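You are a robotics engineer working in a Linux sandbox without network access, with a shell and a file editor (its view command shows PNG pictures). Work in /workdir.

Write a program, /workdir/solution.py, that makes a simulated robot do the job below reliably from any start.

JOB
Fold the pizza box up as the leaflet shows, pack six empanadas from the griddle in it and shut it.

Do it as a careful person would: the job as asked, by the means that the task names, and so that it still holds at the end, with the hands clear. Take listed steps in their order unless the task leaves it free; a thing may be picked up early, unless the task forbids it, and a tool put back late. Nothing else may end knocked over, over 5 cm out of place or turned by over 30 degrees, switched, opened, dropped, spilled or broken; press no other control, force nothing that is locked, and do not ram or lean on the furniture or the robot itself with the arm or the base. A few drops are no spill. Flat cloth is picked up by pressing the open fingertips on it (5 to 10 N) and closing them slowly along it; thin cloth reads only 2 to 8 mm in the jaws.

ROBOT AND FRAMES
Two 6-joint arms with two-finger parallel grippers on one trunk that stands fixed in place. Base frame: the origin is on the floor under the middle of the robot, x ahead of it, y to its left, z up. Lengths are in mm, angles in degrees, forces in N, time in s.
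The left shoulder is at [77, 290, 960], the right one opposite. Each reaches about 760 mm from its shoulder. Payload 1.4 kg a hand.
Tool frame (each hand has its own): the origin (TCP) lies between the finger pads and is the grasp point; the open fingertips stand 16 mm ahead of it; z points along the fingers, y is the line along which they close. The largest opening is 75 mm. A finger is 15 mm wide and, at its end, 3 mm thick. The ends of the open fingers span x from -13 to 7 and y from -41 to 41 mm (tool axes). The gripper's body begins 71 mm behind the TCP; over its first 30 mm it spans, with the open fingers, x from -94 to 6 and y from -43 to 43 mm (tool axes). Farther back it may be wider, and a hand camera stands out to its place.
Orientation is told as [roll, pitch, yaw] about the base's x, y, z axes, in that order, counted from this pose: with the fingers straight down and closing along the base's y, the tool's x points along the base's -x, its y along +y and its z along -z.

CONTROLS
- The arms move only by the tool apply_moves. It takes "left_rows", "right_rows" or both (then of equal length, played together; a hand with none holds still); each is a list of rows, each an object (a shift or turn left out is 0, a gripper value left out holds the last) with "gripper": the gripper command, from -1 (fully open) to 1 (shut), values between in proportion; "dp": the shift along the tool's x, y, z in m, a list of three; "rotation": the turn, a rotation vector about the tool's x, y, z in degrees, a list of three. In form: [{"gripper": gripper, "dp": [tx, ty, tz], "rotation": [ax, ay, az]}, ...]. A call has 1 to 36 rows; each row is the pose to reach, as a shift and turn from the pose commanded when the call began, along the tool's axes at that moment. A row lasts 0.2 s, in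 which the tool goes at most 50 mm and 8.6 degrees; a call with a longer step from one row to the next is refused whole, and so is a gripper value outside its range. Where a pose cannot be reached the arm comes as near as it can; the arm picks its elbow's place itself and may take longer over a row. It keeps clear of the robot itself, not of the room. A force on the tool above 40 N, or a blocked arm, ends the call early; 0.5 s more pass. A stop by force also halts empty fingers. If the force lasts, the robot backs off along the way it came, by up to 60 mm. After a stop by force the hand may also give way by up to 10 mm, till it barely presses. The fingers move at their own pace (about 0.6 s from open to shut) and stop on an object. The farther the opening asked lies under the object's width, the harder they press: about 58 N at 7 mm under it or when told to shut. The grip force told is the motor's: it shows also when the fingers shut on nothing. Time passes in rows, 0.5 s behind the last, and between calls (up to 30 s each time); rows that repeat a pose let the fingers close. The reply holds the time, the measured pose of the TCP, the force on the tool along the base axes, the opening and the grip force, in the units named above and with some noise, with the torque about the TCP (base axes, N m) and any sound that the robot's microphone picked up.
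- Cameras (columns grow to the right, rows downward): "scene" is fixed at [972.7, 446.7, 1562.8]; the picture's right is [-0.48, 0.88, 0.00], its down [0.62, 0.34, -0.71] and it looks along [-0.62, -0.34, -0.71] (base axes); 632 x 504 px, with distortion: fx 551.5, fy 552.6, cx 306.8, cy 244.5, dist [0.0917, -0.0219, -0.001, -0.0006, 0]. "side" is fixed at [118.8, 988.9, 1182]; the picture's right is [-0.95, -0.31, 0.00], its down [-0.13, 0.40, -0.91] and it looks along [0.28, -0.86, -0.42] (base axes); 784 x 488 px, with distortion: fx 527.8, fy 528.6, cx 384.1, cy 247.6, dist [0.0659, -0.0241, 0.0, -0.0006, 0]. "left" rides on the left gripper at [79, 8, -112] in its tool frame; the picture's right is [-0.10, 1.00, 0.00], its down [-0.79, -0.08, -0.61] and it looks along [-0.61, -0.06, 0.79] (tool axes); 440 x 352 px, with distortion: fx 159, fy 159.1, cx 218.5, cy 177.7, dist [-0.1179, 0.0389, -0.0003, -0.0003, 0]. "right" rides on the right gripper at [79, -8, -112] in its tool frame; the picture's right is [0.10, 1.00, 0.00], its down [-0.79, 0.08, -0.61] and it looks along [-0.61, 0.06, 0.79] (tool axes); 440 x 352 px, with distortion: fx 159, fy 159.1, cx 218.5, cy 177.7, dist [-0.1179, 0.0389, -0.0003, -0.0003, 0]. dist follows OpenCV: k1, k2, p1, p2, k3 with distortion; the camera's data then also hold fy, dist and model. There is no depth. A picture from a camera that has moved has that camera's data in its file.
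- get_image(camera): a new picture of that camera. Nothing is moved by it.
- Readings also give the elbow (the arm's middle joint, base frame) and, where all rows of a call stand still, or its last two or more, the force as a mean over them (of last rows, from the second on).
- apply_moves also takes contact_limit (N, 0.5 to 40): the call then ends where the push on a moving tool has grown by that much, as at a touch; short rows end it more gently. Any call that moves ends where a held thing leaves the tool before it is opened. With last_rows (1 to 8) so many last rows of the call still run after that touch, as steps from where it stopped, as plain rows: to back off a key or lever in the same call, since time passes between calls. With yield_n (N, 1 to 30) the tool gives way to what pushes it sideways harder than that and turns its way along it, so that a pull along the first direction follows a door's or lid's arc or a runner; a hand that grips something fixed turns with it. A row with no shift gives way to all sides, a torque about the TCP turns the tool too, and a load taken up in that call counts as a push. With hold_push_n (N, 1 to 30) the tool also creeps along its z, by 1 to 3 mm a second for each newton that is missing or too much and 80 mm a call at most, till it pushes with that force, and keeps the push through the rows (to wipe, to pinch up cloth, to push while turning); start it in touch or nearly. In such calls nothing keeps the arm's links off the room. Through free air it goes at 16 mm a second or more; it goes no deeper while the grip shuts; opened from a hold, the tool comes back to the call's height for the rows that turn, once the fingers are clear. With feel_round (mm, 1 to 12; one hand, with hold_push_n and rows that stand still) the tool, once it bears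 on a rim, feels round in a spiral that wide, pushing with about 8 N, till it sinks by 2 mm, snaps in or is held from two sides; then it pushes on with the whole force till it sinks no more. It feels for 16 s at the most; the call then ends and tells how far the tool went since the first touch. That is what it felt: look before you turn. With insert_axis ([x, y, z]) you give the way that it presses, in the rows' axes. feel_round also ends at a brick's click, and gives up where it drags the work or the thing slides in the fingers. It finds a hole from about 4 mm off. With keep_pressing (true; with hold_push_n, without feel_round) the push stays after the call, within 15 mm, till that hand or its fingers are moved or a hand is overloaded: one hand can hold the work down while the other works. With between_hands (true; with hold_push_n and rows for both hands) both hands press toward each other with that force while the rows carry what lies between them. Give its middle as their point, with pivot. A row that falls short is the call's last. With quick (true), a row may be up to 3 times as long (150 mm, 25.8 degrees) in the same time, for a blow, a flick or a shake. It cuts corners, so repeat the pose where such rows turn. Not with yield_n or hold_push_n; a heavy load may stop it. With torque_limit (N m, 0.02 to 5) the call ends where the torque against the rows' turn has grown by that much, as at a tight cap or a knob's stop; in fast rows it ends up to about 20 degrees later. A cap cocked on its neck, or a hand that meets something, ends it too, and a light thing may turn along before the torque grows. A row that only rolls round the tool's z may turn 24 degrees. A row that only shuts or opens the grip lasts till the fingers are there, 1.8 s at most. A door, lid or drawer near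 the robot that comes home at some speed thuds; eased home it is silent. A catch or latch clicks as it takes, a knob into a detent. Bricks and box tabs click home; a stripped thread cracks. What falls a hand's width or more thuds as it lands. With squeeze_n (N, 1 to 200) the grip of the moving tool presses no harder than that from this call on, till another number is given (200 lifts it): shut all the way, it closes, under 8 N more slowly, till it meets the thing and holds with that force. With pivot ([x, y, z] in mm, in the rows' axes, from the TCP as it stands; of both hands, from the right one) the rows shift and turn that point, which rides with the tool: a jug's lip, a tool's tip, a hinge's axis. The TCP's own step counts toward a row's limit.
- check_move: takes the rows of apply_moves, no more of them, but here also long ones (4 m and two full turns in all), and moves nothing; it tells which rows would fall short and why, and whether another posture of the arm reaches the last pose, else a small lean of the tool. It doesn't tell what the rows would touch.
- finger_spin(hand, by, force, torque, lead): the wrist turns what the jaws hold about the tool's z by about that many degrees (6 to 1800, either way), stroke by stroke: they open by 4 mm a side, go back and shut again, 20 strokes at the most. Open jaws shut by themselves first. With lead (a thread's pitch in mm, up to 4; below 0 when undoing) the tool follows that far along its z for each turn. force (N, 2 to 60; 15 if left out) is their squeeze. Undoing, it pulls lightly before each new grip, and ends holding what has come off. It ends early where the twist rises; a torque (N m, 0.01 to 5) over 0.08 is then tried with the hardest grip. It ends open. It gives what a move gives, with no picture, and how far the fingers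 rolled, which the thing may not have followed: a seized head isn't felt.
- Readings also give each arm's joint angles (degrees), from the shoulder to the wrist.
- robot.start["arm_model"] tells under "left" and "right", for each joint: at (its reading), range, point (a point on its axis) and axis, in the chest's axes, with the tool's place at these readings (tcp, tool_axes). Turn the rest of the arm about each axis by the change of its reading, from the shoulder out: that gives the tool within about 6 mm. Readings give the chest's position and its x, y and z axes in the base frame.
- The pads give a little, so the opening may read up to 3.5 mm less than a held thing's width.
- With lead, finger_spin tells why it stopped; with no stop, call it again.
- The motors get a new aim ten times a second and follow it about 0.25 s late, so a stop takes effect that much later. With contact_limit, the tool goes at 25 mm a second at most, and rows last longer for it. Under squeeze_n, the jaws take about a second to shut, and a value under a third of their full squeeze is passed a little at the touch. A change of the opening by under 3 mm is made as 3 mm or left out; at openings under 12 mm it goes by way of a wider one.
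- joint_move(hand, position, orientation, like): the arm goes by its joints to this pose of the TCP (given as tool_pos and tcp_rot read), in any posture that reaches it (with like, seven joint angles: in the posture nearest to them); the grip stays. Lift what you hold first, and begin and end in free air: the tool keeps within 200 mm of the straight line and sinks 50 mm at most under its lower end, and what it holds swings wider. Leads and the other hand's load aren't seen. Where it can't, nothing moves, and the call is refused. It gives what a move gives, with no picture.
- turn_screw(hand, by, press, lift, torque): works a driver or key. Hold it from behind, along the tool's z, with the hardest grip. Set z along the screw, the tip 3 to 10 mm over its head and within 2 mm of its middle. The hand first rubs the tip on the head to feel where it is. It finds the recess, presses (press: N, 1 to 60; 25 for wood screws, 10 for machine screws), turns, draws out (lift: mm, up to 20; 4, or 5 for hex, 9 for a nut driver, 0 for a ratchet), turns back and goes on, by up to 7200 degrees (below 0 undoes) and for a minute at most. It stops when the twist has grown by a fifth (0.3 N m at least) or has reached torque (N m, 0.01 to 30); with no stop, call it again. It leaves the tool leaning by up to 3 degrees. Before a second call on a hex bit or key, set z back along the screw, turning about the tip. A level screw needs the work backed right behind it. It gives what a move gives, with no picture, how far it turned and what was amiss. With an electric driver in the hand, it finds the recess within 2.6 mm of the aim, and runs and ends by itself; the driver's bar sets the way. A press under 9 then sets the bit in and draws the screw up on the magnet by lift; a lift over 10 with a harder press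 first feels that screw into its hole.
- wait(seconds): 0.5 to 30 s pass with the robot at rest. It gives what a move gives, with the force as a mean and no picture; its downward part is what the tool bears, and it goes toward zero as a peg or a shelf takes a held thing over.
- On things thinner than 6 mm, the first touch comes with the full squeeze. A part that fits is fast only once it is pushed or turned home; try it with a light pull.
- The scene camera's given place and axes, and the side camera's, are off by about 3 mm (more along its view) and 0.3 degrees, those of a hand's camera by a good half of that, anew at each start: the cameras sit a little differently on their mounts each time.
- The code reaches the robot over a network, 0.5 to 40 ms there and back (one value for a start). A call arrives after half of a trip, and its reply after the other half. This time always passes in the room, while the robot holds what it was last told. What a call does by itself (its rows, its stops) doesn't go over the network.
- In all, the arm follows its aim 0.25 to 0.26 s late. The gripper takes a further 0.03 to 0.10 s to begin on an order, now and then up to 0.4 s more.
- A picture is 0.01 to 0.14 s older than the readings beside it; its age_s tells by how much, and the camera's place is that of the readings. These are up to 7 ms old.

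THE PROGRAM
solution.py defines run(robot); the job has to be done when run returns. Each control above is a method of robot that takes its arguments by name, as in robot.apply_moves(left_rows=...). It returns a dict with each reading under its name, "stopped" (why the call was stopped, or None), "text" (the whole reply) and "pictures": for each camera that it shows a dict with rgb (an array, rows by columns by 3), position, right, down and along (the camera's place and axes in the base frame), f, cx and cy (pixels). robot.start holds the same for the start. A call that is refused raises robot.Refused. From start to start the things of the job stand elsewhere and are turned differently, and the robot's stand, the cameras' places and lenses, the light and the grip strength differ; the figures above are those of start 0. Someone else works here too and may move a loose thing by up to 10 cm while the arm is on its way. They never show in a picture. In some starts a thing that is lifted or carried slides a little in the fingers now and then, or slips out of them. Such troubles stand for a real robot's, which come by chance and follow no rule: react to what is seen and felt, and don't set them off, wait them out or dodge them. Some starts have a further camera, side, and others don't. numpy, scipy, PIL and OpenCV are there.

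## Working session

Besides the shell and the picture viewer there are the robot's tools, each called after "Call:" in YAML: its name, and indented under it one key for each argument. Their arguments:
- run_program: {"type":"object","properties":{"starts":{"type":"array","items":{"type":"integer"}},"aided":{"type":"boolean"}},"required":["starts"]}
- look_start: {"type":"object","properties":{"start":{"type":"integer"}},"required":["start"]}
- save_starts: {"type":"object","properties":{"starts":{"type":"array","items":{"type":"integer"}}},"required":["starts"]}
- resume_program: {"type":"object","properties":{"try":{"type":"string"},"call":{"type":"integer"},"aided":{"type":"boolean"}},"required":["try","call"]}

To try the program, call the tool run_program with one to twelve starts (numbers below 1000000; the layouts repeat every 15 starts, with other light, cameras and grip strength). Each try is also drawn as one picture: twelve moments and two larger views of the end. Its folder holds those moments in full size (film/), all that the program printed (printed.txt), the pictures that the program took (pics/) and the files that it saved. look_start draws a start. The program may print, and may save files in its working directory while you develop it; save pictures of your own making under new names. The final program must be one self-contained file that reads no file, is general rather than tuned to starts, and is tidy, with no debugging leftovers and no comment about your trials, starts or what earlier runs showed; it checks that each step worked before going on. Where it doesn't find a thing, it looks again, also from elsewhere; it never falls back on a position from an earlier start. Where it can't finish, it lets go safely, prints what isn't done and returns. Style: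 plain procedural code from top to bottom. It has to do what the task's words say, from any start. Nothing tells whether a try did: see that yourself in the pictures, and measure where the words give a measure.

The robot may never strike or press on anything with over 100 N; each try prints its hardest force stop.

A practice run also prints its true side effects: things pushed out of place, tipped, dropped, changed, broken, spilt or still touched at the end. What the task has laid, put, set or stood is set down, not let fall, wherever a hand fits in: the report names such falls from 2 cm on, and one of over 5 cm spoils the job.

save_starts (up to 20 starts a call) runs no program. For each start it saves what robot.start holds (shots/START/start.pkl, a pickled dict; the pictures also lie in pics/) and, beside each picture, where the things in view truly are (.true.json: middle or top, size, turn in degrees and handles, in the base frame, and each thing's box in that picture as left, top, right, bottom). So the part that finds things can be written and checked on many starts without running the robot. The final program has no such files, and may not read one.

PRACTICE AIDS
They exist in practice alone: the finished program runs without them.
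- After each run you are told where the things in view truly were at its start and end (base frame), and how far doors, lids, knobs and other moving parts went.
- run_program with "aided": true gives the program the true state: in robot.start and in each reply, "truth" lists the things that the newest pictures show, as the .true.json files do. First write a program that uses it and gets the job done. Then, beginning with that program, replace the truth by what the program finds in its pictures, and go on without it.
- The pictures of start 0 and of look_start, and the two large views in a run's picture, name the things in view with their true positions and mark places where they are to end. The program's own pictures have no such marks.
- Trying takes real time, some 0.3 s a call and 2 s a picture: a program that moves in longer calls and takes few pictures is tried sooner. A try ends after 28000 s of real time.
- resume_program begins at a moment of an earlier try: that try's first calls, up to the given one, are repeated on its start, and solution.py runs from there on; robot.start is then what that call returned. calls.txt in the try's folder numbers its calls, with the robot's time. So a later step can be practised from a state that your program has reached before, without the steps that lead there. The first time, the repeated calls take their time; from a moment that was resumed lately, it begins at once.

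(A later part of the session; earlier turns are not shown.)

```bash
cd /workdir; cat src/c_motion.py src/d_survey.py src/z_run.py
```

```text
# ---------------------------------------------------------------- moving

def at(tip, R, w=None, finger=0, ask=None, push=(0, 0, 0), other=(0, 0, 0)):
    """A waypoint in the box frame: this finger's tip (0: the middle) at opening w, bearing on what
    it touches with push, and the other finger with other. ask is the opening ordered, if not w."""
    return dict(tip=np.array(tip, float), R=R, w=w, finger=finger, ask=w if ask is None else ask,
                push=np.array(push, float), other=np.array(other, float))


def joints_for(hand, way):
    """The joint readings at a waypoint, and the lag that makes its forces."""
    c, B = box_frame()
    R = B @ way['R']
    near, far = (R @ [0, s * way['finger'] * (way['w'] or 0) / 2, TIP] for s in (1, -1))
    q = inverse(hand, *reading_for(hand, c + B @ way['tip'] - near, R))
    push, other = B @ way['push'], B @ way['other']
    return q, lag_for(hand, q, push + other, (np.cross(near, push) + np.cross(far, other)) / 1000)


def reaches(hand, *ways, spare=2):
    return all(room(joints_for(hand, way)[0]) > spare for way in ways)


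def aim_at(hand, way, extra):
    q, lag = joints_for(hand, way)
    if room(q) < -4:
        raise Trouble('out of reach of the %s arm' % hand)
    lag = lag + extra
    lag *= min(1, MOST_LAG / max(abs(lag).max(), 1e-6))
    return (*forward(hand, np.clip(q + lag, LOW, HIGH)), way['ask'], lag)


def in_steps(start, aims, step, turn):
    rows, (p0, R0) = [], start
    for p, R, ask, lag in aims:
        swing = turn_of(R0.T @ R)
        n = int(max(1, np.ceil(np.linalg.norm(p - p0) / step), np.ceil(np.linalg.norm(swing) / turn)))
        rows += [(p0 + (p - p0) * i / n, R0 @ turned(swing * i / n), ask, lag) for i in range(1, n + 1)]
        p0, R0 = p, R
    return rows


def row_from(start, p, R, ask):
    row = dict(dp=(start[1].T @ (p - start[0]) / 1000).tolist(), rotation=turn_of(start[1].T @ R).tolist())
    if ask is not None:
        row['gripper'] = float(np.clip(1 - ask / 37.5, -1, 1))
    return row


def hear(reply):
    S['reply'] = reply
    S['clicks'] += sum(line.count('click') for line in reply['text'].split('\n') if 'heard' in line)


def play(aims, step=30, turn=7, may_slip=True, **options):
    """Drive the hands through their aims. Card that slips from the pads stops a call: carry on."""
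    paths = {hand: in_steps(S['aim'][hand], aims[hand], step, turn) for hand in aims}
    count, done, slips = max(map(len, paths.values())), 0, 0
    paths = {hand: path + path[-1:] * (count - len(path)) for hand, path in paths.items()}
    while done < count:
        leads = {hand: in_steps(S['aim'][hand], path[done:done + 1], 45, 8) for hand, path in paths.items()}
        lead = max(map(len, leads.values()))
        upto, rows = min(count, done + 37 - lead), {}
        for hand, path in paths.items():
            part = leads[hand] + leads[hand][-1:] * (lead - len(leads[hand])) + path[done + 1:upto]
            rows[hand + '_rows'] = [row_from(S['aim'][hand], *row[:3]) for row in part]
            S['aim'][hand] = part[-1][:2]
        hear(S['robot'].apply_moves(**rows, **options))
        stopped = S['reply']['stopped']
        if stopped and 'left the tool' in stopped and may_slip and slips < 8:
            row = re.search(r'row (\d+)', stopped)
            slips, done = slips + 1, min(count - 1, done + max(0, int(row.group(1)) - lead if row else 0))
            for hand in HANDS:
                lag = paths[hand][done][3] if hand in aims else 0
                paths.setdefault(hand, [(*S['aim'][hand], None, 0)] * count)
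                S['aim'][hand] = forward(hand, inverse(hand, *read_pose(hand)) + .7 * lag)
        elif stopped or 'out of reach' in S['reply']['text']:
            for hand in HANDS if stopped else paths:
                S['aim'][hand] = read_pose(hand)
            raise Trouble(stopped or 'a move fell short')
        else:
            done = upto


def move(hand, *ways, **options):
    play({hand: [aim_at(hand, way, 0) for way in ways]}, **options)


def press_on(hand, way, gain=.5, **options):
    """Move against a load of unknown size, adding the lag that earlier such moves have left."""
    play({hand: [aim_at(hand, way, S['lag'])]}, **options)
    behind = joints_for(hand, way)[0] - inverse(hand, *read_pose(hand))
    S['lag'] = np.clip(S['lag'] + gain * behind, -MOST_LAG, MOST_LAG)
    return tip_of(hand, way['finger']) - way['tip']


def dwell(seconds):
    hear(S['robot'].wait(seconds=seconds))


def in_free_air(hand):
    """A free hand is where it is aimed, so a stop's effect on the aim can be read off."""
    (p, R), (p0, R0) = read_pose(hand), S['aim'][hand]
    if np.linalg.norm(p - p0) > 4 or np.linalg.norm(turn_of(R @ R0.T)) > 2:
        S['aim'][hand] = p, R


def travel(hand, way, **options):
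    """Go straight through free air, turning the hand the way round that its joints allow."""
    in_free_air(hand)
    p0, R0 = S['aim'][hand]
    p1, R1, ask, _ = aim_at(hand, way, 0)
    q0, q1, aims = inverse(hand, p0, R0), inverse(hand, p1, R1), []
    n = int(max(1, np.ceil(np.linalg.norm(p1 - p0) / 40), np.ceil(abs(q1 - q0).max() / 6.5)))
    for s in np.arange(1, n + 1) / n:
        q = inverse(hand, p0 + (p1 - p0) * s, forward(hand, q0 + (q1 - q0) * s)[1])
        aims.append((*forward(hand, np.clip(q, LOW, HIGH)), ask, 0))
    play({hand: aims + aims[-1:]}, step=48, turn=8.4, **options)
    in_free_air(hand)


def in_room(p, R, w=None, **more):
    """A waypoint given in the base frame."""
    return at(to_box(np.array(p, float)), box_frame()[1].T @ R, w, **more)


def leaning(hand, tip, lean, heading):
    """Tool axes in the box frame, the fingers leaning away from the shoulder to reach farther."""
    d = np.array(tip, float) - to_box(SHOULDER[hand])
    away = atan(d[1], d[0])
    return rz(away) @ ry(-lean) @ rz(heading - away) @ FINGERS_DOWN


def park(hand):
    travel(hand, in_room((270, -SIGN[hand] * 450, S['x'][2] + 230), ori(0, 0, -10), 75))



# ---------------------------------------------------------------- looking

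def note_clear_table(shot):
    """Count for each spot of the table how often it was seen, and how often as bare wood."""
    brown, shown = from_above(shot, 'brown', 0)
    eye = camera_of(shot, S['x'])[0]
    shown &= np.linalg.norm(GRID - eye[:2], axis=-1) < 1.5 * (eye[2] - S['x'][2])
    card = np.zeros(MAP_SIZE, np.uint8)
    for name, (R, t) in panel_frames(S['x']).items():
        corners = np.c_[PANELS[name][3], np.zeros(len(PANELS[name][3]))] @ R.T + t
        cv2.fillConvexPoly(card, np.rint((corners[:, 1::-1] - MAP_CORNER[::-1]) / CELL).astype(np.int32), 1)
    S['seen'] += shown
    S['bare'] += shown & ((brown > .36) | (cv2.dilate(card, np.ones((5, 5))) > 0))


def find_blank():
    """Search the first pictures for the flat blank, and look again if they don't show it."""
    shots = [shot_of(name, picture) for name, picture in S['reply']['pictures'].items()]
    S['fixed'] = [shot['name'] for shot in shots if shot['name'] not in HANDS]
    for attempt in range(3):
        fixed = [shot for shot in shots if shot['name'] in S['fixed']]
        believe(slice(0, 4), (420, 150, ROUGH_TABLE, 0), SPREAD[:4])
        search_pose(fixed + shots[-1:] * (attempt > 0), NAMES, 240, 90, 12)
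        search_pose(fixed, NAMES, 16, 5, 4)
        found, of = np.sum([fit(shot) for shot in fixed], 0)
        if found > max(120, .45 * of):
            for shot in shots:
                if shot['name'] in HANDS:
                    fit(shot)
                note_clear_table(shot)
            S['near edge'] = outline_on_table()[:, 0].min()
            return
        travel('left', in_room((300, 200 + 150 * attempt, ROUGH_TABLE + 280), ori(), 75))
        shots = [snap(name) for name in S['fixed'] + ['left']]
    raise Trouble('the flat box was not found')


def outline_on_table():
    frames, panel = panel_frames(S['x']), RIM[::6, 6].astype(int)
    return np.array([frames[NAMES[k]][0] @ p + frames[NAMES[k]][1] for k, p in zip(panel, RIM[::6, :3])])


def recognise(shots, loose, reach):
    """Find the box within reach of where it is believed, and each loose crease within its range."""
    x, cov = S['x'].copy(), S['cov'].copy()
    for name in CREASES:
        cov[CREASE[name], CREASE[name]] += 4 ** 2 if angle(name) > 4 else .2 ** 2
    S['cov'] = cov.copy()
    firm = [name for name in NAMES if not any(name in carried_by(crease) for crease in loose)]
    if reach > 50:
        search_pose(shots, firm, reach, 36, 10)
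    search_pose(shots, firm, min(reach, 50), min(reach, 50) / 4, 4)
    for shot in shots:
        fit(shot, firm)
    for name, (low, high) in loose.items():
        later = list(loose)[list(loose).index(name) + 1:]
        search_crease(shots, name, low, high,
                      [n for n in carried_by(name) if not any(n in carried_by(crease) for crease in later)])
    guess, index = S['x'], [0, 1, 3] + [CREASE[name] for name in loose]
    S['x'], S['cov'] = x.copy(), cov.copy()
    believe(index, guess[index], [3, 3, 1] + [3] * len(loose))
    found, of = np.sum([fit(shot) for shot in shots], 0)
    if found > max(60, .68 * of):
        return True
    S['x'], S['cov'] = x, cov
    return False


def look(hand, views, loose={}, reach=30):
    """Look at the box from these places. If it is not where it was, look from higher up and search."""
    shots = []
    for view in views:
        if reaches(hand, view):
            travel(hand, view)
            shots.append(snap(hand))
    if shots and recognise(shots, loose, reach):
        return
    for attempt in range(2):
        p, R = read_pose(hand)
        above = in_room((min(p[0], 400), p[1], max(p[2], S['x'][2] + 170 + 40 * attempt)), R)
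        if reaches(hand, above):
            travel(hand, above)
        shots = shots[-2:] + [snap(name) for name in [hand] + S['fixed']]
        if recognise(shots[-1 - len(S['fixed']):], loose, 130) or recognise(shots, loose, 130):
            return
    raise Trouble('the box was lost from sight')


def view_of(target, R, w=None):
    """A place from which the hand's camera has this point in the middle of its free view."""
    return at(np.array(target) + R @ vec(-15, 0, -75), R, w)


def calibrate(hand, views):
    """Look at the box from many postures, so that the arm's errors become known."""
    good = 0
    for view in views:
        if reaches(hand, view):
            travel(hand, view)
            shot = snap(hand)
            found, of = fit(shot)
            if found < .5 * of:
                look(hand, [view])
            elif hand == 'left':
                note_clear_table(shot)
            good += found > max(40, .6 * of)
    if good < 4:
        raise Trouble('the %s hand does not see the box well' % hand)


def views_over_blank():
    c, B = box_frame()
    for v, z, heading, roll, pitch in (
            (0, 150, 0, 0, 0), (-120, 100, 0, 0, -20), (-60, 100, -55, 0, -20), (-130, 110, -90, 0, 0),
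            (40, 100, -90, 25, -5), (100, 100, -90, -25, 0), (260, 90, -80, 0, -5), (330, 110, -30, 0, -25),
            (350, 100, 0, 35, -20), (270, 100, 0, -35, -15), (330, 110, 60, 0, 0), (130, 100, 55, 0, -15),
            (130, 90, 0, 0, 0)):
        p = c + B @ vec(0, v, z)
        yield in_room((np.clip(p[0] + 40 * cos(heading) - 20, 330, 430), p[1], p[2]), ori(heading, roll, pitch), 75)


def views_from_front():
    for tip, R in (((0, -200, 160), ori(0, 0, -15)), ((-40, -160, 120), ori(-30, 0, -15)),
                   ((20, -140, 110), ori(0, 40, -28)), ((20, -120, 120), ori(0, 0, -30)),
                   ((0, -100, 120), ori(50, 0, -35)), ((-50, -130, 110), ori(90, 15, -20)),
                   ((-40, -170, 130), ori(90, -15, 0)), ((0, -260, 110), ori(20, -10, -10)),
                   ((90, -280, 110), ori(0, 15, -30)), ((-20, -300, 110), ori(10, 25, 0))):
        yield at(tip, R, 75)


def survey():
    """Learn the left arm's errors, and how far each spot of the table is from the leaflet and the griddle."""
    park('right')
    calibrate('left', views_over_blank())
    taken = (S['bare'] < .3 * S['seen']) & ((GRID[..., 0] > 470) | ((GRID[..., 1] < 0) & (GRID[..., 0] > 320)))
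    taken = cv2.morphologyEx(taken.astype(np.uint8), cv2.MORPH_OPEN, np.ones((5, 5)))
    taken = cv2.morphologyEx(taken, cv2.MORPH_CLOSE, np.ones((9, 9)))
    S['space'] = CELL * (cv2.distanceTransform(1 - taken, cv2.DIST_L2, 5) - cv2.distanceTransform(taken, cv2.DIST_L2, 5))

def begin(robot):
    S.clear()
    S.update(robot=robot, reply=robot.start, x=np.zeros(len(SPREAD)), cov=np.diag(SPREAD ** 2), clicks=0,
             lag=np.zeros(6), seen=np.zeros(MAP_SIZE), bare=np.zeros(MAP_SIZE))
    S['aim'] = {hand: read_pose(hand) for hand in HANDS}
```

```bash
cd /workdir; cat src/e_flaps.py src/f_front.py
```

```text
# ---------------------------------------------------------------- sliding the box about

def back_off(hand):
    """After a stop: let go and rise."""
    for _ in range(3):
        p, R = S['aim'][hand] = read_pose(hand)
        ask = min(75, opening(hand) + 25) if S['reply'][hand + '_grasp_force'] > 2 and opening(hand) > 1 else None
        rise = max(0, S['x'][2] + 110 - p[2]) * UP
        try:
            play({hand: [(p, R, ask, 0)] * 3 + [(p + rise, R, ask, 0)] * 2}, step=20)
            break
        except Trouble:
            continue
    in_free_air(hand)


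def best_place(ideal, spread, zone=()):
    """The pose nearest the ideal at which the box, and the hands' zone beside it, are clear of other things."""
    points = np.vstack([to_box(outline_on_table())[:, :2], np.reshape(zone, (-1, 2))])
    poses = ideal + np.stack(np.meshgrid(np.arange(-70, 41, 3), np.arange(-40, 41, 8), np.arange(-8, 9, 2)), -1).reshape(-1, 3)
    c, s = cos(poses[:, 2:]), sin(poses[:, 2:])
    spots = np.stack([poses[:, :1] + c * points[:, 0] - s * points[:, 1],
                      poses[:, 1:2] + s * points[:, 0] + c * points[:, 1]], -1)
    crowded = np.maximum(0, 10 - on_map(S['space'], spots).min(1))
    return poses[((((poses - ideal) / spread) ** 2).sum(1) + (crowded / 2) ** 2).argmin()]


def over_side(side, v=60):
    return [at((side * 70, v, 100), ori(-90), 40), at((0, 150, 115), ori(-90), 40)]


def shove(side, goal):
    """Take the box by a side wall (1: right, -1: left) and slide it to the goal."""
    shift, turn = to_box(vec(*goal[:2], S['x'][2])), goal[2] - S['x'][3]
    P, R = vec(side * HALF, 60, 28), ori(-90)
    Q, A = shift + rz(turn) @ P, rz(turn) @ R
    travel('left', at(P + 70 * UP, R, 56), squeeze_n=30)
    move('left', at(P, R, 56), *[at(P, R, 3, ask=0)] * 5, step=20)
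    if not 1 < opening('left') < 8:
        raise Trouble('the side wall is not in the jaws')
    move('left', *[at(Q, A, 3, ask=0)] * 3, *[at(Q, A, 40)] * 3, at(Q + 75 * UP, A, 40), step=15, turn=3)
    S['x'][[0, 1, 3]] = goal


def bring_to(goal, slack=(10, 12, 3)):
    """Slide the box until it lies at the goal."""
    for attempt in range(5):
        if (abs(S['x'][[0, 1, 3]] - goal) <= slack).all():
            return
        sides = [s for s, name in ((1, 'right side'), (-1, 'left side')) if angle(name) > 55]
        side = min(sides, key=lambda s: abs(max(S['x'][0], goal[0]) + s * HALF - 420))
        try:
            shove(side, goal)
        except Trouble:
            back_off('left')
        look('left', over_side(side), reach=40)
    raise Trouble('the box could not be slid to its place')


# ---------------------------------------------------------------- folding flaps up with the left hand

def flap(name, hinge, heading, length, view):
    """A flap, the spot of its crease where it is worked, and a place from which its corners show."""
    return dict(name=name, hinge=vec(*hinge, 0), out=rz(heading) @ vec(0, 1, 0), heading=heading,
                length=length, outer=-1 if heading > 0 else 1, view=vec(*view, 115))


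SIDES = {1: flap('right side', (HALF, 40), -90, 51.8, (20, 150)),
         -1: flap('left side', (-HALF, 60), 90, 51.8, (-20, 150))}
WINGS = {1: flap('right lid wing', (97.1, 255), -90, 44, (15, 170)),
         -1: flap('left lid wing', (-97.1, 255), 90, 44, (-15, 170))}
LID_FLAP = flap('lid flap', (0, 346), 0, 44.3, (90, 260))


def spot(f, out, z):
    return f['hinge'] + out * f['out'] + z * UP


def on_flap(f, fold, r):
    """The point of the flap's outer face that is r from the crease, at this fold."""
    return spot(f, r * cos(fold) + 1.5 * sin(fold), 1.5 + r * sin(fold) - 1.5 * cos(fold))


def rolled(f, roll):
    """Tool axes for the jaws across the crease, the hand leaning inward by roll."""
    return ori(f['heading'], roll) @ rz(90 - 90 * f['outer'])


def most_roll(f, wanted):
    for roll in range(int(wanted), 0, -2):
        if reaches('left', at(on_flap(f, 90 + roll, 20), rolled(f, roll), 3, f['outer']), spare=3):
            return roll
    return 0


def crack(f):
    """Pinch the flat flap between its edge and the panel behind its crease, and lever it up a little."""
    inner, out, length, fold = -f['outer'], f['out'], f['length'], angle(f['name'])
    edge = length * cos(fold)
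    w = min(75, edge + 23)
    level = -atan(3, w)
    P, R = spot(f, edge + 7 - w, 3), rolled(f, level)
    travel('left', at(P + 67 * UP, rolled(f, 0), w, inner), squeeze_n=13)
    move('left', at(P + 10 * UP, R, w, inner), at(P, R, w, inner, push=3 * DOWN, other=3 * DOWN), step=12)
    move('left', *[at(tip_of('left', inner), R, w - 8, inner, push=5 * DOWN, other=1.5 * DOWN - 1.5 * out)] * 3)
    P = tip_of('left', inner)
    move('left', at(P, R, w - 8, inner, push=18 * DOWN, other=2 * DOWN - 2 * out),
         at(P, R, w - 9, inner, ask=0, push=18 * DOWN, other=2 * DOWN - 4 * out))
    P, behind, ways = tip_of('left', inner), opening('left') - edge, []
    for t in range(3, 37, 3):
        x, z = behind + length * cos(max(t, fold)), length * sin(t)
        R = rolled(f, level + atan(z, x))
        ways.append(at(P, R, np.hypot(x, z), inner, ask=0, push=18 * DOWN, other=-4 * out))
    move('left', *ways, turn=8.5)
    move('left', at(P, R, 75, inner, push=5 * DOWN), at(P - 8 * out + 6 * UP, rolled(f, 15), 75, inner),
         at(P - 8 * out + 67 * UP, rolled(f, 0), 75, inner), turn=8)


def raise_flap(f, goal, roll, seconds):
    """Shut the jaws on the lifted flap, which stands it up, slide the box to the goal and roll the flap inward."""
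    outer, length, fold = f['outer'], f['length'], angle(f['name'])
    depth = min(26, length * sin(fold) - 1)

    def gripping(t):
        w = (depth * cos(t) + 3) / sin(t)
        return on_flap(f, t, length) - depth * UP, rolled(f, 0), w, outer, w - 3 if t < 89 else 0

    P, R, w = gripping(fold)[:3]
    low, P, w = P[2] < 4, P + 8 * f['out'], min(75, w + 18)
    travel('left', at((*P[:2], 70), R, w, outer), squeeze_n=45)
    R = rolled(f, -2.3 * low)
    move('left', at(P + 10 * UP, R, w, outer), at(P, R, w, outer, push=low * 3 * DOWN), step=15)
    ways = [at(*gripping(t), push=(5 if low else 2) * DOWN)
            for t in atan(depth, np.linspace(depth * cos(fold) / sin(fold), 0, 13))]
    heights = [way['tip'][2] for way in ways[:1] * 2 * int(low) + ways + ways[-1:] * 2]
    move('left', *[dict(way, tip=vec(*way['tip'][:2], z)) for way, z in zip(ways + ways[-1:] * 2, heights)])
    r = length - depth
    if opening('left') > 1.2:
        S['x'][:2] += (box_frame()[1] @ f['out'])[:2] * ((tip_of('left') - f['hinge']) @ f['out'])
        shift = np.array(goal) - S['x'][[0, 1, 3]]
        S['x'][[0, 1, 3]] += np.clip(shift, (-20, -20, -2), (20, 20, 2)) if depth < 16 else shift
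        move('left', at(on_flap(f, 90, r), rolled(f, 0), 3, outer, 0, 2 * DOWN), step=12, turn=3)
    ways = [at(on_flap(f, 90 + a, r), rolled(f, a), 3, outer, 0, 3 * DOWN) for a in np.linspace(0, most_roll(f, roll), 9)]
    if roll:
        move('left', *ways[1:], turn=8)
    if seconds:
        dwell(seconds)
    if roll:
        move('left', *ways[-2::-1], turn=8)
    move('left', *[at(spot(f, x, z), rolled(f, 0), 60) for x, z in ((10, r), (12, r), (20, 75))], step=20)


def squeeze(f, top):
    """Stand the inner fingertip on the panel and let the outer finger fold the flap far over."""
    inner, length, fold = -f['outer'], f['length'], angle(f['name'])
    P, most = spot(f, -min(50, 69 - length * cos(fold)), 3), min(32, most_roll(f, 36) - 4)
    R, ways = rolled(f, 5), []
    travel('left', at(P + 67 * UP, R, 75, inner), squeeze_n=14)
    move('left', at(P + 10 * UP, R, 75, inner), at(P - UP, R, 75, inner), at(P - UP, R, 75, inner, push=14 * DOWN), step=15)
    for t in np.linspace(fold, top, 16):
        pad, edge = (on_flap(f, t, r) - P for r in (35, length))
        roll = min(atan(pad[2], pad @ f['out']), most, max(0, t - 45) * .7)
        across = f['out'] * cos(roll) + UP * sin(roll)
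        force = (UP * cos(t) - f['out'] * sin(t)) * 5 * min(1, (t - fold) / 30)
        ways.append(at(P, rolled(f, roll), min(75, max(pad @ across, edge @ across)), inner,
                       push=14 * DOWN - force * [1, 1, 0], other=force))
    move('left', *ways, turn=8.5)
    dwell(6)
    R = rolled(f, 20)
    move('left', *[dict(way, push=10 * DOWN, other=0 * UP) for way in ways[-2:4:-2]],
         at(P, R, 75, inner, push=10 * DOWN), at(P, R, 75, inner), at(P + 75 * UP, rolled(f, 10), 75, inner), turn=8.5)


def look_at_flap(f, low=0, high=110):
    views = [at(f['view'], rolled(f, 0), 75), at(spot(f, 5, 75), rolled(f, 0), 75)]
    look('left', views, {f['name']: (low, high)}, 45)
    return angle(f['name'])


def workable(f):
    """Whether the left hand reaches this flap where it lies, with room beyond its edge."""
    edge = S['x'][:3] + box_frame()[1] @ spot(f, f['length'] + 10, 0)
    return (edge[0] > 215 and on_map(S['space'], edge) > 12
            and reaches('left', at(spot(f, f['length'] + 8, 0), rolled(f, 0), 75, f['outer']), spare=14))


def fold_flap(f, enough, roll, top):
    """Work a flap up till it stays at this angle at least."""
    squeezes = 0
    for attempt in range(14):
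        fold = look_at_flap(f)
        if fold >= enough - 2 * squeezes:
            return
        try:
            if fold < 8:
                crack(f)
            elif fold < 28:
                raise_flap(f, place_for_flap(f), 0, 0)
            elif fold < 64:
                raise_flap(f, place_for_flap(f), roll, 7)
            else:
                squeezes += 1
                squeeze(f, top)
        except Trouble:
            back_off('left')
    raise Trouble('the %s does not stay up' % f['name'])


def place_for_flap(f):
    """A pose of the box at which this side or wing is within easy reach, on the table and in the clear."""
    zone = [spot(f, f['length'] + 15, 0)[:2] + (0, v) for v in (-40, 0, 40)]
    if f['out'][0] > -.5:
        return best_place(vec(390, 207, 4), vec(20, 20, 4), zone)
    return best_place(vec(max(415, S['near edge'] + 160), 207, 0), vec(10, 25, 3), zone)


def fold_sides():
    first = 1 if workable(SIDES[1]) or not workable(SIDES[-1]) else -1
    fold_flap(SIDES[first], 79, 48, 160)
    bring_to(place_for_flap(SIDES[-first]), (15, 40, 6))
    fold_flap(SIDES[-first], 79, 48, 160)


# ---------------------------------------------------------------- the ears

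FINGERS = np.array([[x, y * np.interp(s, [0, 16, 71], [3, 7, 22]) * (1 if x > 0 else .6), -s]
                    for s in np.linspace(0, 66, 23) for y in (-1, 1)
                    for x in (6, np.interp(s, [0, 16, 44, 66], [-6, -20, -50, -94]))])


def hold(hand, u, v, lean, heading, force, w=0):
    """Press the card onto the table at this spot. Returns the way that lets go again."""
    R = leaning(hand, (u, v, 3), lean, heading)
    P = vec(u, v, 3 + 6 * abs(R[2, 0]) + (w / 2 + 1) * abs(R[2, 1]))
    travel(hand, at((u, v, 95), R, w), squeeze_n=200)
    move(hand, at(P + 12 * UP, R, w), at(P - UP, R, w),
         *[at(P - 2 * UP, R, w, push=share * force * DOWN) for share in (0, .33, 1)], step=15)
    return [at(P, R, w), at((u, v, 95), R, w)]


def sweep_ear(hand, side, end, R, top):
    """Push an ear round with the shut fingers, from outside the box to far inside."""
    wall, fold = (angle(SIDE_NAME[side] + part) for part in (' side', EAR_NAME[end]))
    up, inward, along = vec(side * cos(wall), 0, sin(wall)), vec(-side * sin(wall), 0, cos(wall)), vec(0, end, 0)

    def behind(t, gap, force=0):
        ear, outer = cos(t) * along + sin(t) * inward, sin(t) * along - cos(t) * inward
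        away, P = unit(outer * [1, 1, 0]), 26 * up + 38 * ear
        for s in range(-25, 70):
            high, far, out = np.array([up, ear, outer]) @ (P + s * away + FINGERS @ R.T).T
            if not ((high > 0) & (high < 51) & (far > 0) & (far < 61) & (out < 1.5)).any():
                break
        return at(vec(side * HALF, end * 98.2, 1.5) + P + (s + gap) * away, R, 0, push=-force * outer)

    start, last = behind(fold, 12), behind(65, 8)
    travel(hand, at(start['tip'] + 70 * UP, R, 0), squeeze_n=200)
    move(hand, start)
    move(hand, *[behind(t, 0, .5 + t / 100) for t in np.linspace(fold, top, 15)])
    dwell(3)
    move(hand, *[behind(t, 2) for t in (120, 100, 80)], last, at(last['tip'] + 70 * UP, R, 0))


def fold_ear(hand, side, end, R, top, enough, holding):
    """Fold one ear in while the other hand holds the box down."""
    name, holder, release = SIDE_NAME[side] + EAR_NAME[end], HANDS[hand == 'left'], None
    views = [view_of((side * 88, end * 112, 45), R, 0)]
    for attempt in range(5):
        look(hand, views, {name: (0, 120)}, 14)
        if angle(name) >= enough - 2 * attempt:
            if release:
                move(holder, *release, step=20)
            return
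        try:
            release = release or hold(holder, *holding)
            sweep_ear(hand, side, end, R, min(170, top + 6 * attempt))
        except Trouble:
            back_off(hand)
            back_off(holder)
            release = None
    raise Trouble('the %s does not stay in' % name)


SIDE_NAME, EAR_NAME = {1: 'right', -1: 'left'}, {1: ' back ear', -1: ' front ear'}


def to_work_place():
    zone = [(135, v) for v in range(-160, 161, 40)] + [(u, -235) for u in (-30, 0, 30)]
    bring_to(best_place(vec(394, 207, 6), vec(10, 12, 3), zone), (7, 10, 2.5))
    travel('left', at((0, 260, 150), ori(), 0))
    calibrate('right', views_from_front())


def fold_ears():
    travel('right', at((-20, -220, 110), ori(30, 0, -10), 0))
    fold_ear('left', 1, 1, leaning('left', (100, 135, 30), 14, 0), 158, 90, (0, -140, 28, 45, 20))
    fold_ear('left', -1, 1, ori(75), 158, 90, (0, -140, 28, 45, 20))
    travel('right', at((-60, -210, 100), leaning('right', (-60, -185, 3), 25, 90), 0))
    fold_ear('left', 1, -1, leaning('left', (100, -135, 30), 24, -70), 148, 84, (-60, -185, 25, 90, 14))
    travel('left', at((10, 80, 130), ori(), 75))
    fold_ear('right', -1, -1, leaning('right', (-100, -130, 30), 10, -30), 148, 84, (10, 55, 12, 0, 20, 75))


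# ---------------------------------------------------------------- the front wall

WORK_U = -10  # where along the front wall the right hand works


def front(inward, z, u=WORK_U):
    return vec(u, inward - HALF, z)


def facing(roll):
    return ori(0, roll, -28)


def toward(fold):
    """The direction in which a front panel at this fold is pushed on."""
    return vec(0, sin(fold), cos(fold))


def on_inner_wall(wall, over, r=36):
    """A point on the inner wall's outer face, with the front wall at wall and the rest bent by over."""
    top, inner = wall + min(over, 90), wall + over
    return front(-51.2 * cos(wall) - 6.6 * cos(top) - r * cos(inner) - 3.5 * sin(inner),
                 1.5 + 51.2 * sin(wall) + 6.6 * sin(top) + r * sin(inner) - 3.5 * cos(inner))


def nudge_left_side():
    """Push the left side in, so that it stands as upright as its crease lets it."""
    f = SIDES[-1]
    R = rolled(f, 0)
    travel('left', at(spot(f, 30, 90), R, 0))
    move('left', at(spot(f, 30, 35), R, 0), at(on_flap(f, 102, 36) + 3 * f['out'], R, 0, push=-2 * f['out']),
         at(spot(f, 30, 35), R, 0), at(spot(f, 30, 100), R, 0), step=10)


def crease_front():
    """The right hand holds the front wall down while the left tips the box up by its right side.
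    The left hand keeps that side afterwards, and with it the box."""
    travel('right', at((-20, -200, 110), ori(30, 0, -20), 0))
    travel('left', at((0, 100, 120), ori(-45), 0))
    look('left', [at((0, 150, 115), ori(-90), 0)], reach=14)
    release = hold('right', -10, -127, 36, 50, 16)
    nudge_left_side()
    travel('left', at((0, 90, 125), ori(-30), 30))
    P, R, hinge = vec(HALF, 72, 20), ry(-1) @ ori(-90), vec(0, -HALF, 1.5)
    travel('left', at(P + 75 * UP, R, 50), squeeze_n=25)
    move('left', at(P, R, 50), *[at(P, R, 3, ask=0)] * 5)
    ways = [at(hinge + rx(t) @ (P - hinge), ry(-t / 6) @ rx(.8 * t) @ R, 3, ask=0, push=min(3, t / 4) * UP)
            for t in np.linspace(0, 30, 9)]
    move('left', *ways)
    dwell(4)
    ways = [dict(way, push=0 * UP) for way in ways]
    move('left', *ways[:2:-1])
    move('right', *release, step=20)
    move('left', *ways[2::-1], at(P, R, 3, ask=0, push=20 * DOWN), squeeze_n=200)
    return [at(P, R, 3, ask=0), *[at(P, R, 40)] * 3, at(P + 90 * UP, R, 40)]


def roll_front():
    """Get under the front, stand it up and bend its upper part level over the ears."""
    fold, R, low = angle('front wall'), facing(45), 3.7

    def under(t):
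        return front(-108 * cos(t) + 7.7, max(low, 108 * sin(t) - 12.7))

    travel('right', at(front(-128, 70), R, 0), squeeze_n=60)
    move('right', at(front(-128, low + 2), R, 0), at(under(fold), R, 0), step=12)
    move('right', *[at(under(t), R, 0, push=toward(t) * min(3, (t - fold) / 4)) for t in np.linspace(fold, 45, 6)], step=8)
    S['lag'] = np.zeros(6)
    for wall, over, roll, w, force in ((58, 10, 45, 0, 3), (72, 10, 45, 0, 3), (88, 12, 45, 15, 3.5), (90, 30, 45, 30, 5),
                                       (90, 50, 42, 42, 5.5), (90, 70, 36, 48, 5.5), (90, 90, 30, 48, 5.5)):
        press_on('right', at(on_inner_wall(wall, over), facing(roll), w, 1, push=force * toward(wall + over)), step=8)


def lock_front():
    """With one finger outside the front wall, the other takes the inner wall down and against it."""
    ways = []
    for over, roll, down, inward, r in ((100, 15, 7, 2, 38), (110, 0, 8, 4, 42), (122, -3, 10, 5, 43), (135, -3, 12, 5, 44)):
        P = on_inner_wall(90, over, r)
        ways.append(at(P, facing(roll), (P[1] + HALF + 2) / cos(roll), 1, push=down * DOWN, other=(0, inward, 0)))
    move('right', *ways[:2], step=6, turn=4)
    move('right', *ways[2:], step=6)
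    for down in (13, 17, 21, 24):
        move('right', at(front(29, 6), facing(-3), 32, 1, push=down * DOWN, other=(0, 5, 0)), step=6)
        if tip_of('right', 1)[2] < 10:
            break
    move('right', at(front(29, 6), facing(-3), 32, 1, push=3 * DOWN, other=(0, 5, 0)),
         *[at(front(8, 6), facing(0), 10, 1, 0, other=(0, 3, 0))] * 6, squeeze_n=200, step=8)
    shut = opening('right')
    move('right', *[at(front(20, 10), facing(0), 34, 1)] * 3, at(front(20, 75), facing(0), 34, 1))
    travel('right', at(front(-110, 110), facing(0), 30))
    return shut < 12


def seat_tabs(u):
    """Draw the inner wall down in the jaws, then press on the wall's top so that the tabs go home."""
    R = facing(0)
    travel('right', at(front(4, 85), R, 30))
    move('right', at(front(4, 12), R, 30), step=12)
    for force in (12, 24, 200):
        move('right', *[at(front(3.3, 12), R, 8, ask=0, push=min(force, 20) * DOWN)] * 10, squeeze_n=force)
    move('right', *[at(front(3.3, 11), R, 30)] * 3, at(front(3.3, 100), R, 30))
    travel('right', at((-60, -360, 160), ori(), 75))
    R = leaning('left', front(6, 54, u), 8, -90)
    travel('left', at(front(6, 100, u), R, 0), squeeze_n=200)
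    move('left', at(front(6, 62, u), R, 0), at(front(6, 53, u), R, 0), step=8)
    move('left', *[at(front(6, 54, u), R, 0, push=force * DOWN) for force in (8, 14, 20, 26, 26, 26, 26)])
    move('left', at(front(6, 54, u), R, 0), at(front(6, 110, u), R, 0))


def fold_front():
    clicks = S['clicks']
    release = crease_front()
    look('right', [at(front(-70, 105), facing(20), 0)], {'front wall': (0, 30)}, 10)
    roll_front()
    locked = lock_front()
    move('left', *release)
    if not locked:
        raise Trouble('the inner wall did not go down')
    for name, fold in (('front wall', 90), ('wall top', 80), ('inner wall', 100), ('left front ear', 90),
                       ('right front ear', 90), ('left side', 89), ('right side', 89)):
        believe(CREASE[name], fold, 1)
    for u in (55, -40, 10):
        look('left', [at((20, 10, 125), ori(-90, 0, -10), 40)], reach=14)
        travel('left', at((30, 130, 130), ori(-90), 40))
        seat_tabs(u)
        if S['clicks'] >= clicks + 2:
            return
    raise Trouble('the tabs did not click home')
```

```bash
cd /workdir; cat dev/w.py; cat dry; cat sm; cat build; cat ed.py; cat solution.py
```

```text
"dev wrapper: logging against the truth, saved shots, checkpoints"
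import sys,os,time,pickle,copy,traceback; sys.path[:0]=['/workdir']
import numpy as np, main
from main import *
np.set_printoptions(precision=1,suppress=True,linewidth=220)
LOG=open('log.txt','w',buffering=1); T0=time.time(); D=dict(n=0,truth={},prev={},shots=[],emp=[],grid=None)
def plog(*a): print(*a,file=LOG)
SHORT={'left side':'LS','right side':'RS','left front ear':'LFE','right front ear':'RFE','left back ear':'LBE','right back ear':'RBE','front wall':'FW','wall top':'WT','inner wall':'IW','back wall':'BW','lid':'LID','left lid wing':'LW','right lid wing':'RW','lid flap':'LF'}
def absorb(r):
    T=r.get('truth')
    if not T: return
    D['T']=T
    for t in T:
        if t['name']=='pizza box': D['truth']['box']=(*[round(a) for a in t['centre']],round(t['yaw']),round(t['tilt']))
        elif 'now' in t and t['name'][10:] in SHORT: D['truth'][SHORT[t['name'][10:]]]=int(round(t['now']))
def changes():
    s=' '.join('%s=%s'%(k,str(v).replace(' ','')) for k,v in D['truth'].items() if D['prev'].get(k,0)!=v); D['prev'].update(D['truth']); return s
class Spy:
    def __init__(s,r): s.r=r; s.start=r.start; s.Refused=r.Refused
    def __getattr__(s,k):
        def f(**a):
            D['n']+=1; r=getattr(s.r,k)(**a); absorb(r)
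            if k=='get_image': D['last']=D['n']; return r
            who=[fr.name for fr in traceback.extract_stack() if fr.filename.endswith(('main.py','solution.py')) and fr.name not in('play','move','press_on','dwell','run')]
            line=[fr.lineno for fr in traceback.extract_stack() if fr.filename.endswith('main.py') and fr.name not in('play','move','press_on','dwell','travel')]
            old=S['reply']; S['reply']=r; t='%d %s:%s '%(D['n'],'/'.join(who[-2:]),line[-1] if line else '')
            for h in HANDS:
                if h+'_rows' in a:
                    q=inverse(h,*read_pose(h)); p,R,P,A=links(h,q); J=np.c_[np.cross(A,(p-P)/1000),A]
                    F=np.linalg.solve(J,SPRING*(inverse(h,*S['aim'][h])-q))[:3]@box_frame()[1]; I=lambda x:str(np.round(x).astype(int).tolist()).replace(' ','')
                    t+='%s%s%s F%s w%.0f/%.0f '%(h[0],I(tip_of(h,-1)),I(tip_of(h,1)) if opening(h)>4 else '',I(F),opening(h),r[h+'_grasp_force'])
            S['reply']=old
            extra=[l.replace('approached as far as the arm can','')[:150] for l in r['text'].split('\n') if l and not l.startswith(('stops so far','clock','left_','right_','chest','left joints','right joints'))]
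            plog(('.' if 'travel' in who and not extra else '')+t+changes(),*extra); return r
        return f
def keep(): return {k:copy.deepcopy(v) for k,v in S.items() if k not in('robot','reply')}
def lean(r): return {k:v for k,v in r.items() if k not in('pictures','arm_model')}
_snap=main.snap
def snap(name):
    s=_snap(name); s['n']=D['last']
    D['shots'].append(dict(n=D['last'],name=name,pic={k:v for k,v in s['picture'].items() if k!='rgb'},reply=lean(S['reply']),x=S['x'].copy(),cov=S['cov'].astype(np.float64),truth=dict(D['truth']),T=D.get('T')))
    return s
main.snap=snap
_fit=main.fit
def fit(shot,*a,**k):
    r=_fit(shot,*a,**k); plog('.  fit',shot['name'],shot.get('n'),'%d/%d'%tuple(r),S['x'][:4]); return r
main.fit=fit
def report(tag=''):
    b=D['truth'].get('box'); x=S['x']
    plog('>> %s t%.0f/%.0f'%(tag,S['reply']['clock'],time.time()-T0),'box %.0f,%.0f,%.0f'%tuple(x[[0,1,3]]),'err',np.round(x[[0,1,3]]-np.array(b)[[0,1,3]]) if b else None,
         ' '.join('%s %.0f(%s)'%(SHORT[n],angle(n),D['truth'].get(SHORT[n])) for n in CREASES if abs(angle(n)-D['truth'].get(SHORT[n],0))>3),changes())
def wrap(name,after=None):
    f=getattr(main,name)
    def g(*a,**k):
        if after is None: plog('==',name,*[x for x in a if isinstance(x,(str,int,float)) or (isinstance(x,np.ndarray) and x.size<4)],*[x['name'] for x in a if isinstance(x,dict) and 'name' in x],k or '')
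        try: r=f(*a,**k)
        except Trouble as e: plog('!!',name,str(e)[:100]); raise
        if after: report('%s%s'%(name,'' if r is None or isinstance(r,(list,dict)) else ' -> %s'%(r,)))
        return r
    setattr(main,name,g)
for n in('look','calibrate','find_blank'):
    if hasattr(main,n): wrap(n,True)
for n in getattr(main,'__dict__').copy():
    if n in 'bring_to crack raise_flap squeeze shove fold_ear sweep_ear hold nudge_left_side crease_front roll_front lock_front seat_tabs pack_one lift_lid raise_lid tuck back_off'.split(): wrap(n)
def mark(name):
    plog('MARK',name,D['n']); pickle.dump(dict(S=keep(),D={k:D[k] for k in('n','truth','prev')}),open('mark_%s.pkl'%name,'wb'))
def start(robot,resume=None):
    main.begin(Spy(robot)); absorb(robot.start)
    if resume:
        import glob
        d=pickle.load(open(glob.glob('/workdir/runs/%s*/mark_%s.pkl'%tuple(resume))[0],'rb')); S.update(d['S']); D.update(d['D'])
def finish():
    pickle.dump(D['shots'],open('shots.pkl','wb')); pickle.dump(keep(),open('state.pkl','wb')); report('END')
def steps(robot,names,resume=None):
    start(robot,resume)
    try:
        for n in names:
            (getattr(main,n) if isinstance(n,str) else n)()
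            if isinstance(n,str): mark(n)
    except Exception as e:
        plog('!!!!',traceback.format_exc()[-600:] if not isinstance(e,Trouble) else e); print('FAILED',str(e)[:100])
    finish()
#!/usr/bin/env python3
"dry RUN MARK step... : run steps against a perfect mock; report reach, arm gap, shelf, and travel through card"
import sys,os,pickle,glob,traceback,collections; sys.path[:0]=['/workdir','/workdir/dev']; os.chdir('/workdir/dev/out')
import numpy as np, main, clear
from main import *
from builtins import print
np.set_printoptions(precision=0,suppress=True,linewidth=200)
d=pickle.load(open(glob.glob('/workdir/runs/%s*/mark_%s.pkl'%(sys.argv[1],sys.argv[2]))[0],'rb')); S.update(d['S'])
P=dict(S['aim']); Wd={'left':75.,'right':75.}; bad=collections.OrderedDict(); T=[0,0,0]
def where(): return '/'.join('%s:%d'%(f.name,f.lineno) for f in traceback.extract_stack() if f.filename.endswith('main.py') and f.name not in('play','move','press_on','aim_at'))[-70:]
def note(kind,v,extra=''):
    k=(where(),kind)
    if k not in bad or v<bad[k][0]: bad[k]=(v,extra)
def rep():
    r=dict(stopped=None,text='I heard: click, click' if 'seat_tabs' in where() else '',clock=0)
    for h,(p,R) in P.items(): r.update({h+'_tool_pos':p,h+'_tcp_rot':Rotation.from_matrix(R@FINGERS_DOWN).as_euler('xyz',degrees=True),h+'_gripper_width':Wd[h],h+'_grasp_force':3})
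    return r
def handpts(h):
    p,R=true_pose(h,*P[h]); w=Wd[h]/2
    F=np.vstack([main.FINGERS+[0,s*w,16] for s in(-1,1)]+[[[x,y,z] for x in(-94,-45,6) for y in(-43,0,43) for z in(-71,-101)],[[95,y,-112] for y in(-20,20)]])
    return p+F@R.T
class Mock:
    def apply_moves(s,**k):
        P0=dict(P); n=max(len(k.get(h+'_rows',[])) for h in P0); T[0]+=1; T[1]+=n*.2+.5
        for i in range(n):
            for h in P0:
                if h+'_rows' in k:
                    r=k[h+'_rows'][i]; p,R=P0[h]; old=P[h]; P[h]=(p+R@r['dp']*1000,R@turned(r['rotation']))
                    assert np.linalg.norm(old[0]-P[h][0])<50 and np.linalg.norm(turn_of(old[1].T@P[h][1]))<8.6,where()
                    if 'gripper' in r: Wd[h]=(Wd[h] if 'crack' in where() else 8 if 'lock' in where() else 2.5 if Wd[h]>1 and 'travel' not in where() else 0) if r['gripper']==1 else 37.5*(1-r['gripper'])
                    q=inverse(h,*P[h])
                    if room(q)<1: note('room '+h,room(q),q)
                    if 'travel' in where():
                        X=handpts(h)
                        if X[:,2].min()<S['x'][2]+35: note('low '+h,X[:,2].min()-S['x'][2])
                        for name,(A,t) in panel_frames(S['x']).items():
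                            pl=SLABS[name][0]; dd=(((X-t)@A)@pl[:,:3].T-pl[:,3]).max(1).min()
                            if dd<10: note('card %s %s'%(h,name),dd)
            b=[clear.balls(h,*P[h]) for h in P0]; g=clear.gap(*b); sh=min(map(clear.shelf,b))
            if g<28: note('gap',g,[to_box(P[h][0]) for h in P0])
            if sh<15: note('shelf',sh,[P[h][0] for h in P0])
        return rep()
    def wait(s,seconds): T[1]+=seconds; return rep()
S['robot']=Mock(); S['reply']=rep()
_lag=main.lag_for
def lag_for(hand,q,F,M):
    l=_lag(hand,q,F,M)
    if room(q+l)<0: note('loaded room '+hand,room(q+l),q+l)
    return 0*l
main.lag_for=lag_for
def look(hand,views,loose={},reach=0):
    for v in views:
        if reaches(hand,v): travel(hand,v); T[2]+=1
        else: note('view unreachable',0,joints_for(hand,v)[0])
main.look=look; main.calibrate=lambda h,v: look(h,list(v))
def seta(n,a): S['x'][CREASE[n]]=a
def after(name,g):
    if not hasattr(main,name): return
    f=getattr(main,name)
    def w(*a,**k): r=f(*a,**k); g(*a,**k); return r
    setattr(main,name,w)
after('crack',lambda f: seta(f['name'],12)); after('squeeze',lambda f,top: seta(f['name'],92 if 'wing' in f['name'] else 82))
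after('raise_flap',lambda f,goal,roll,s: seta(f['name'],(56 if 'flap' in f['name'] else 72) if s else 35))
after('sweep_ear',lambda h,s,e,*a: seta(SIDE_NAME[s]+EAR_NAME[e],93)); after('crease_front',lambda: seta('front wall',8))
after('roll_front',lambda: seta('front wall',90))
exec(open('/workdir/dev/dry_more.py').read())
for a in sys.argv[3:]:
    try: exec(a,vars(main)) if not a.isidentifier() else getattr(main,a)()
    except Trouble as e: print('TROUBLE',e,traceback.format_exc()[-500:]); break
    print(a,'calls %d, %.0f s, pictures %d'%tuple(T),'box',S['x'][[0,1,3]])
for (w,k),(v,e) in bad.items(): print(w,k,'%.0f'%v,e)
#!/bin/bash
# sm RUN [pattern] [width]: summary lines of all starts of a run number range
for d in $(ls -d /workdir/runs/$1*/); do echo "#### $(basename $d)"; grep -E "${2:-^(>>|==|!!|MARK)}" $d/log.txt | cut -c1-${3:-170} | tail -${4:-200}; done
#!/bin/sh
cd /workdir; cat src/[a-z]_*.py > main.py; python3 -m pyflakes main.py 2>/dev/null; python3 -c "import main"
def sub(f,a,b,n=None):
    f='/workdir/src/'+[x for x in __import__('os').listdir('/workdir/src') if x.startswith(f)][0]
    s=open(f).read(); assert a in s,(f,a); open(f,'w').write(s.replace(a,b))
import sys; sys.path.insert(0,'/workdir/dev')
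from w import *
def run(robot): steps(robot,['find_blank','survey','fold_sides','to_work_place','fold_ears','fold_front'])
```

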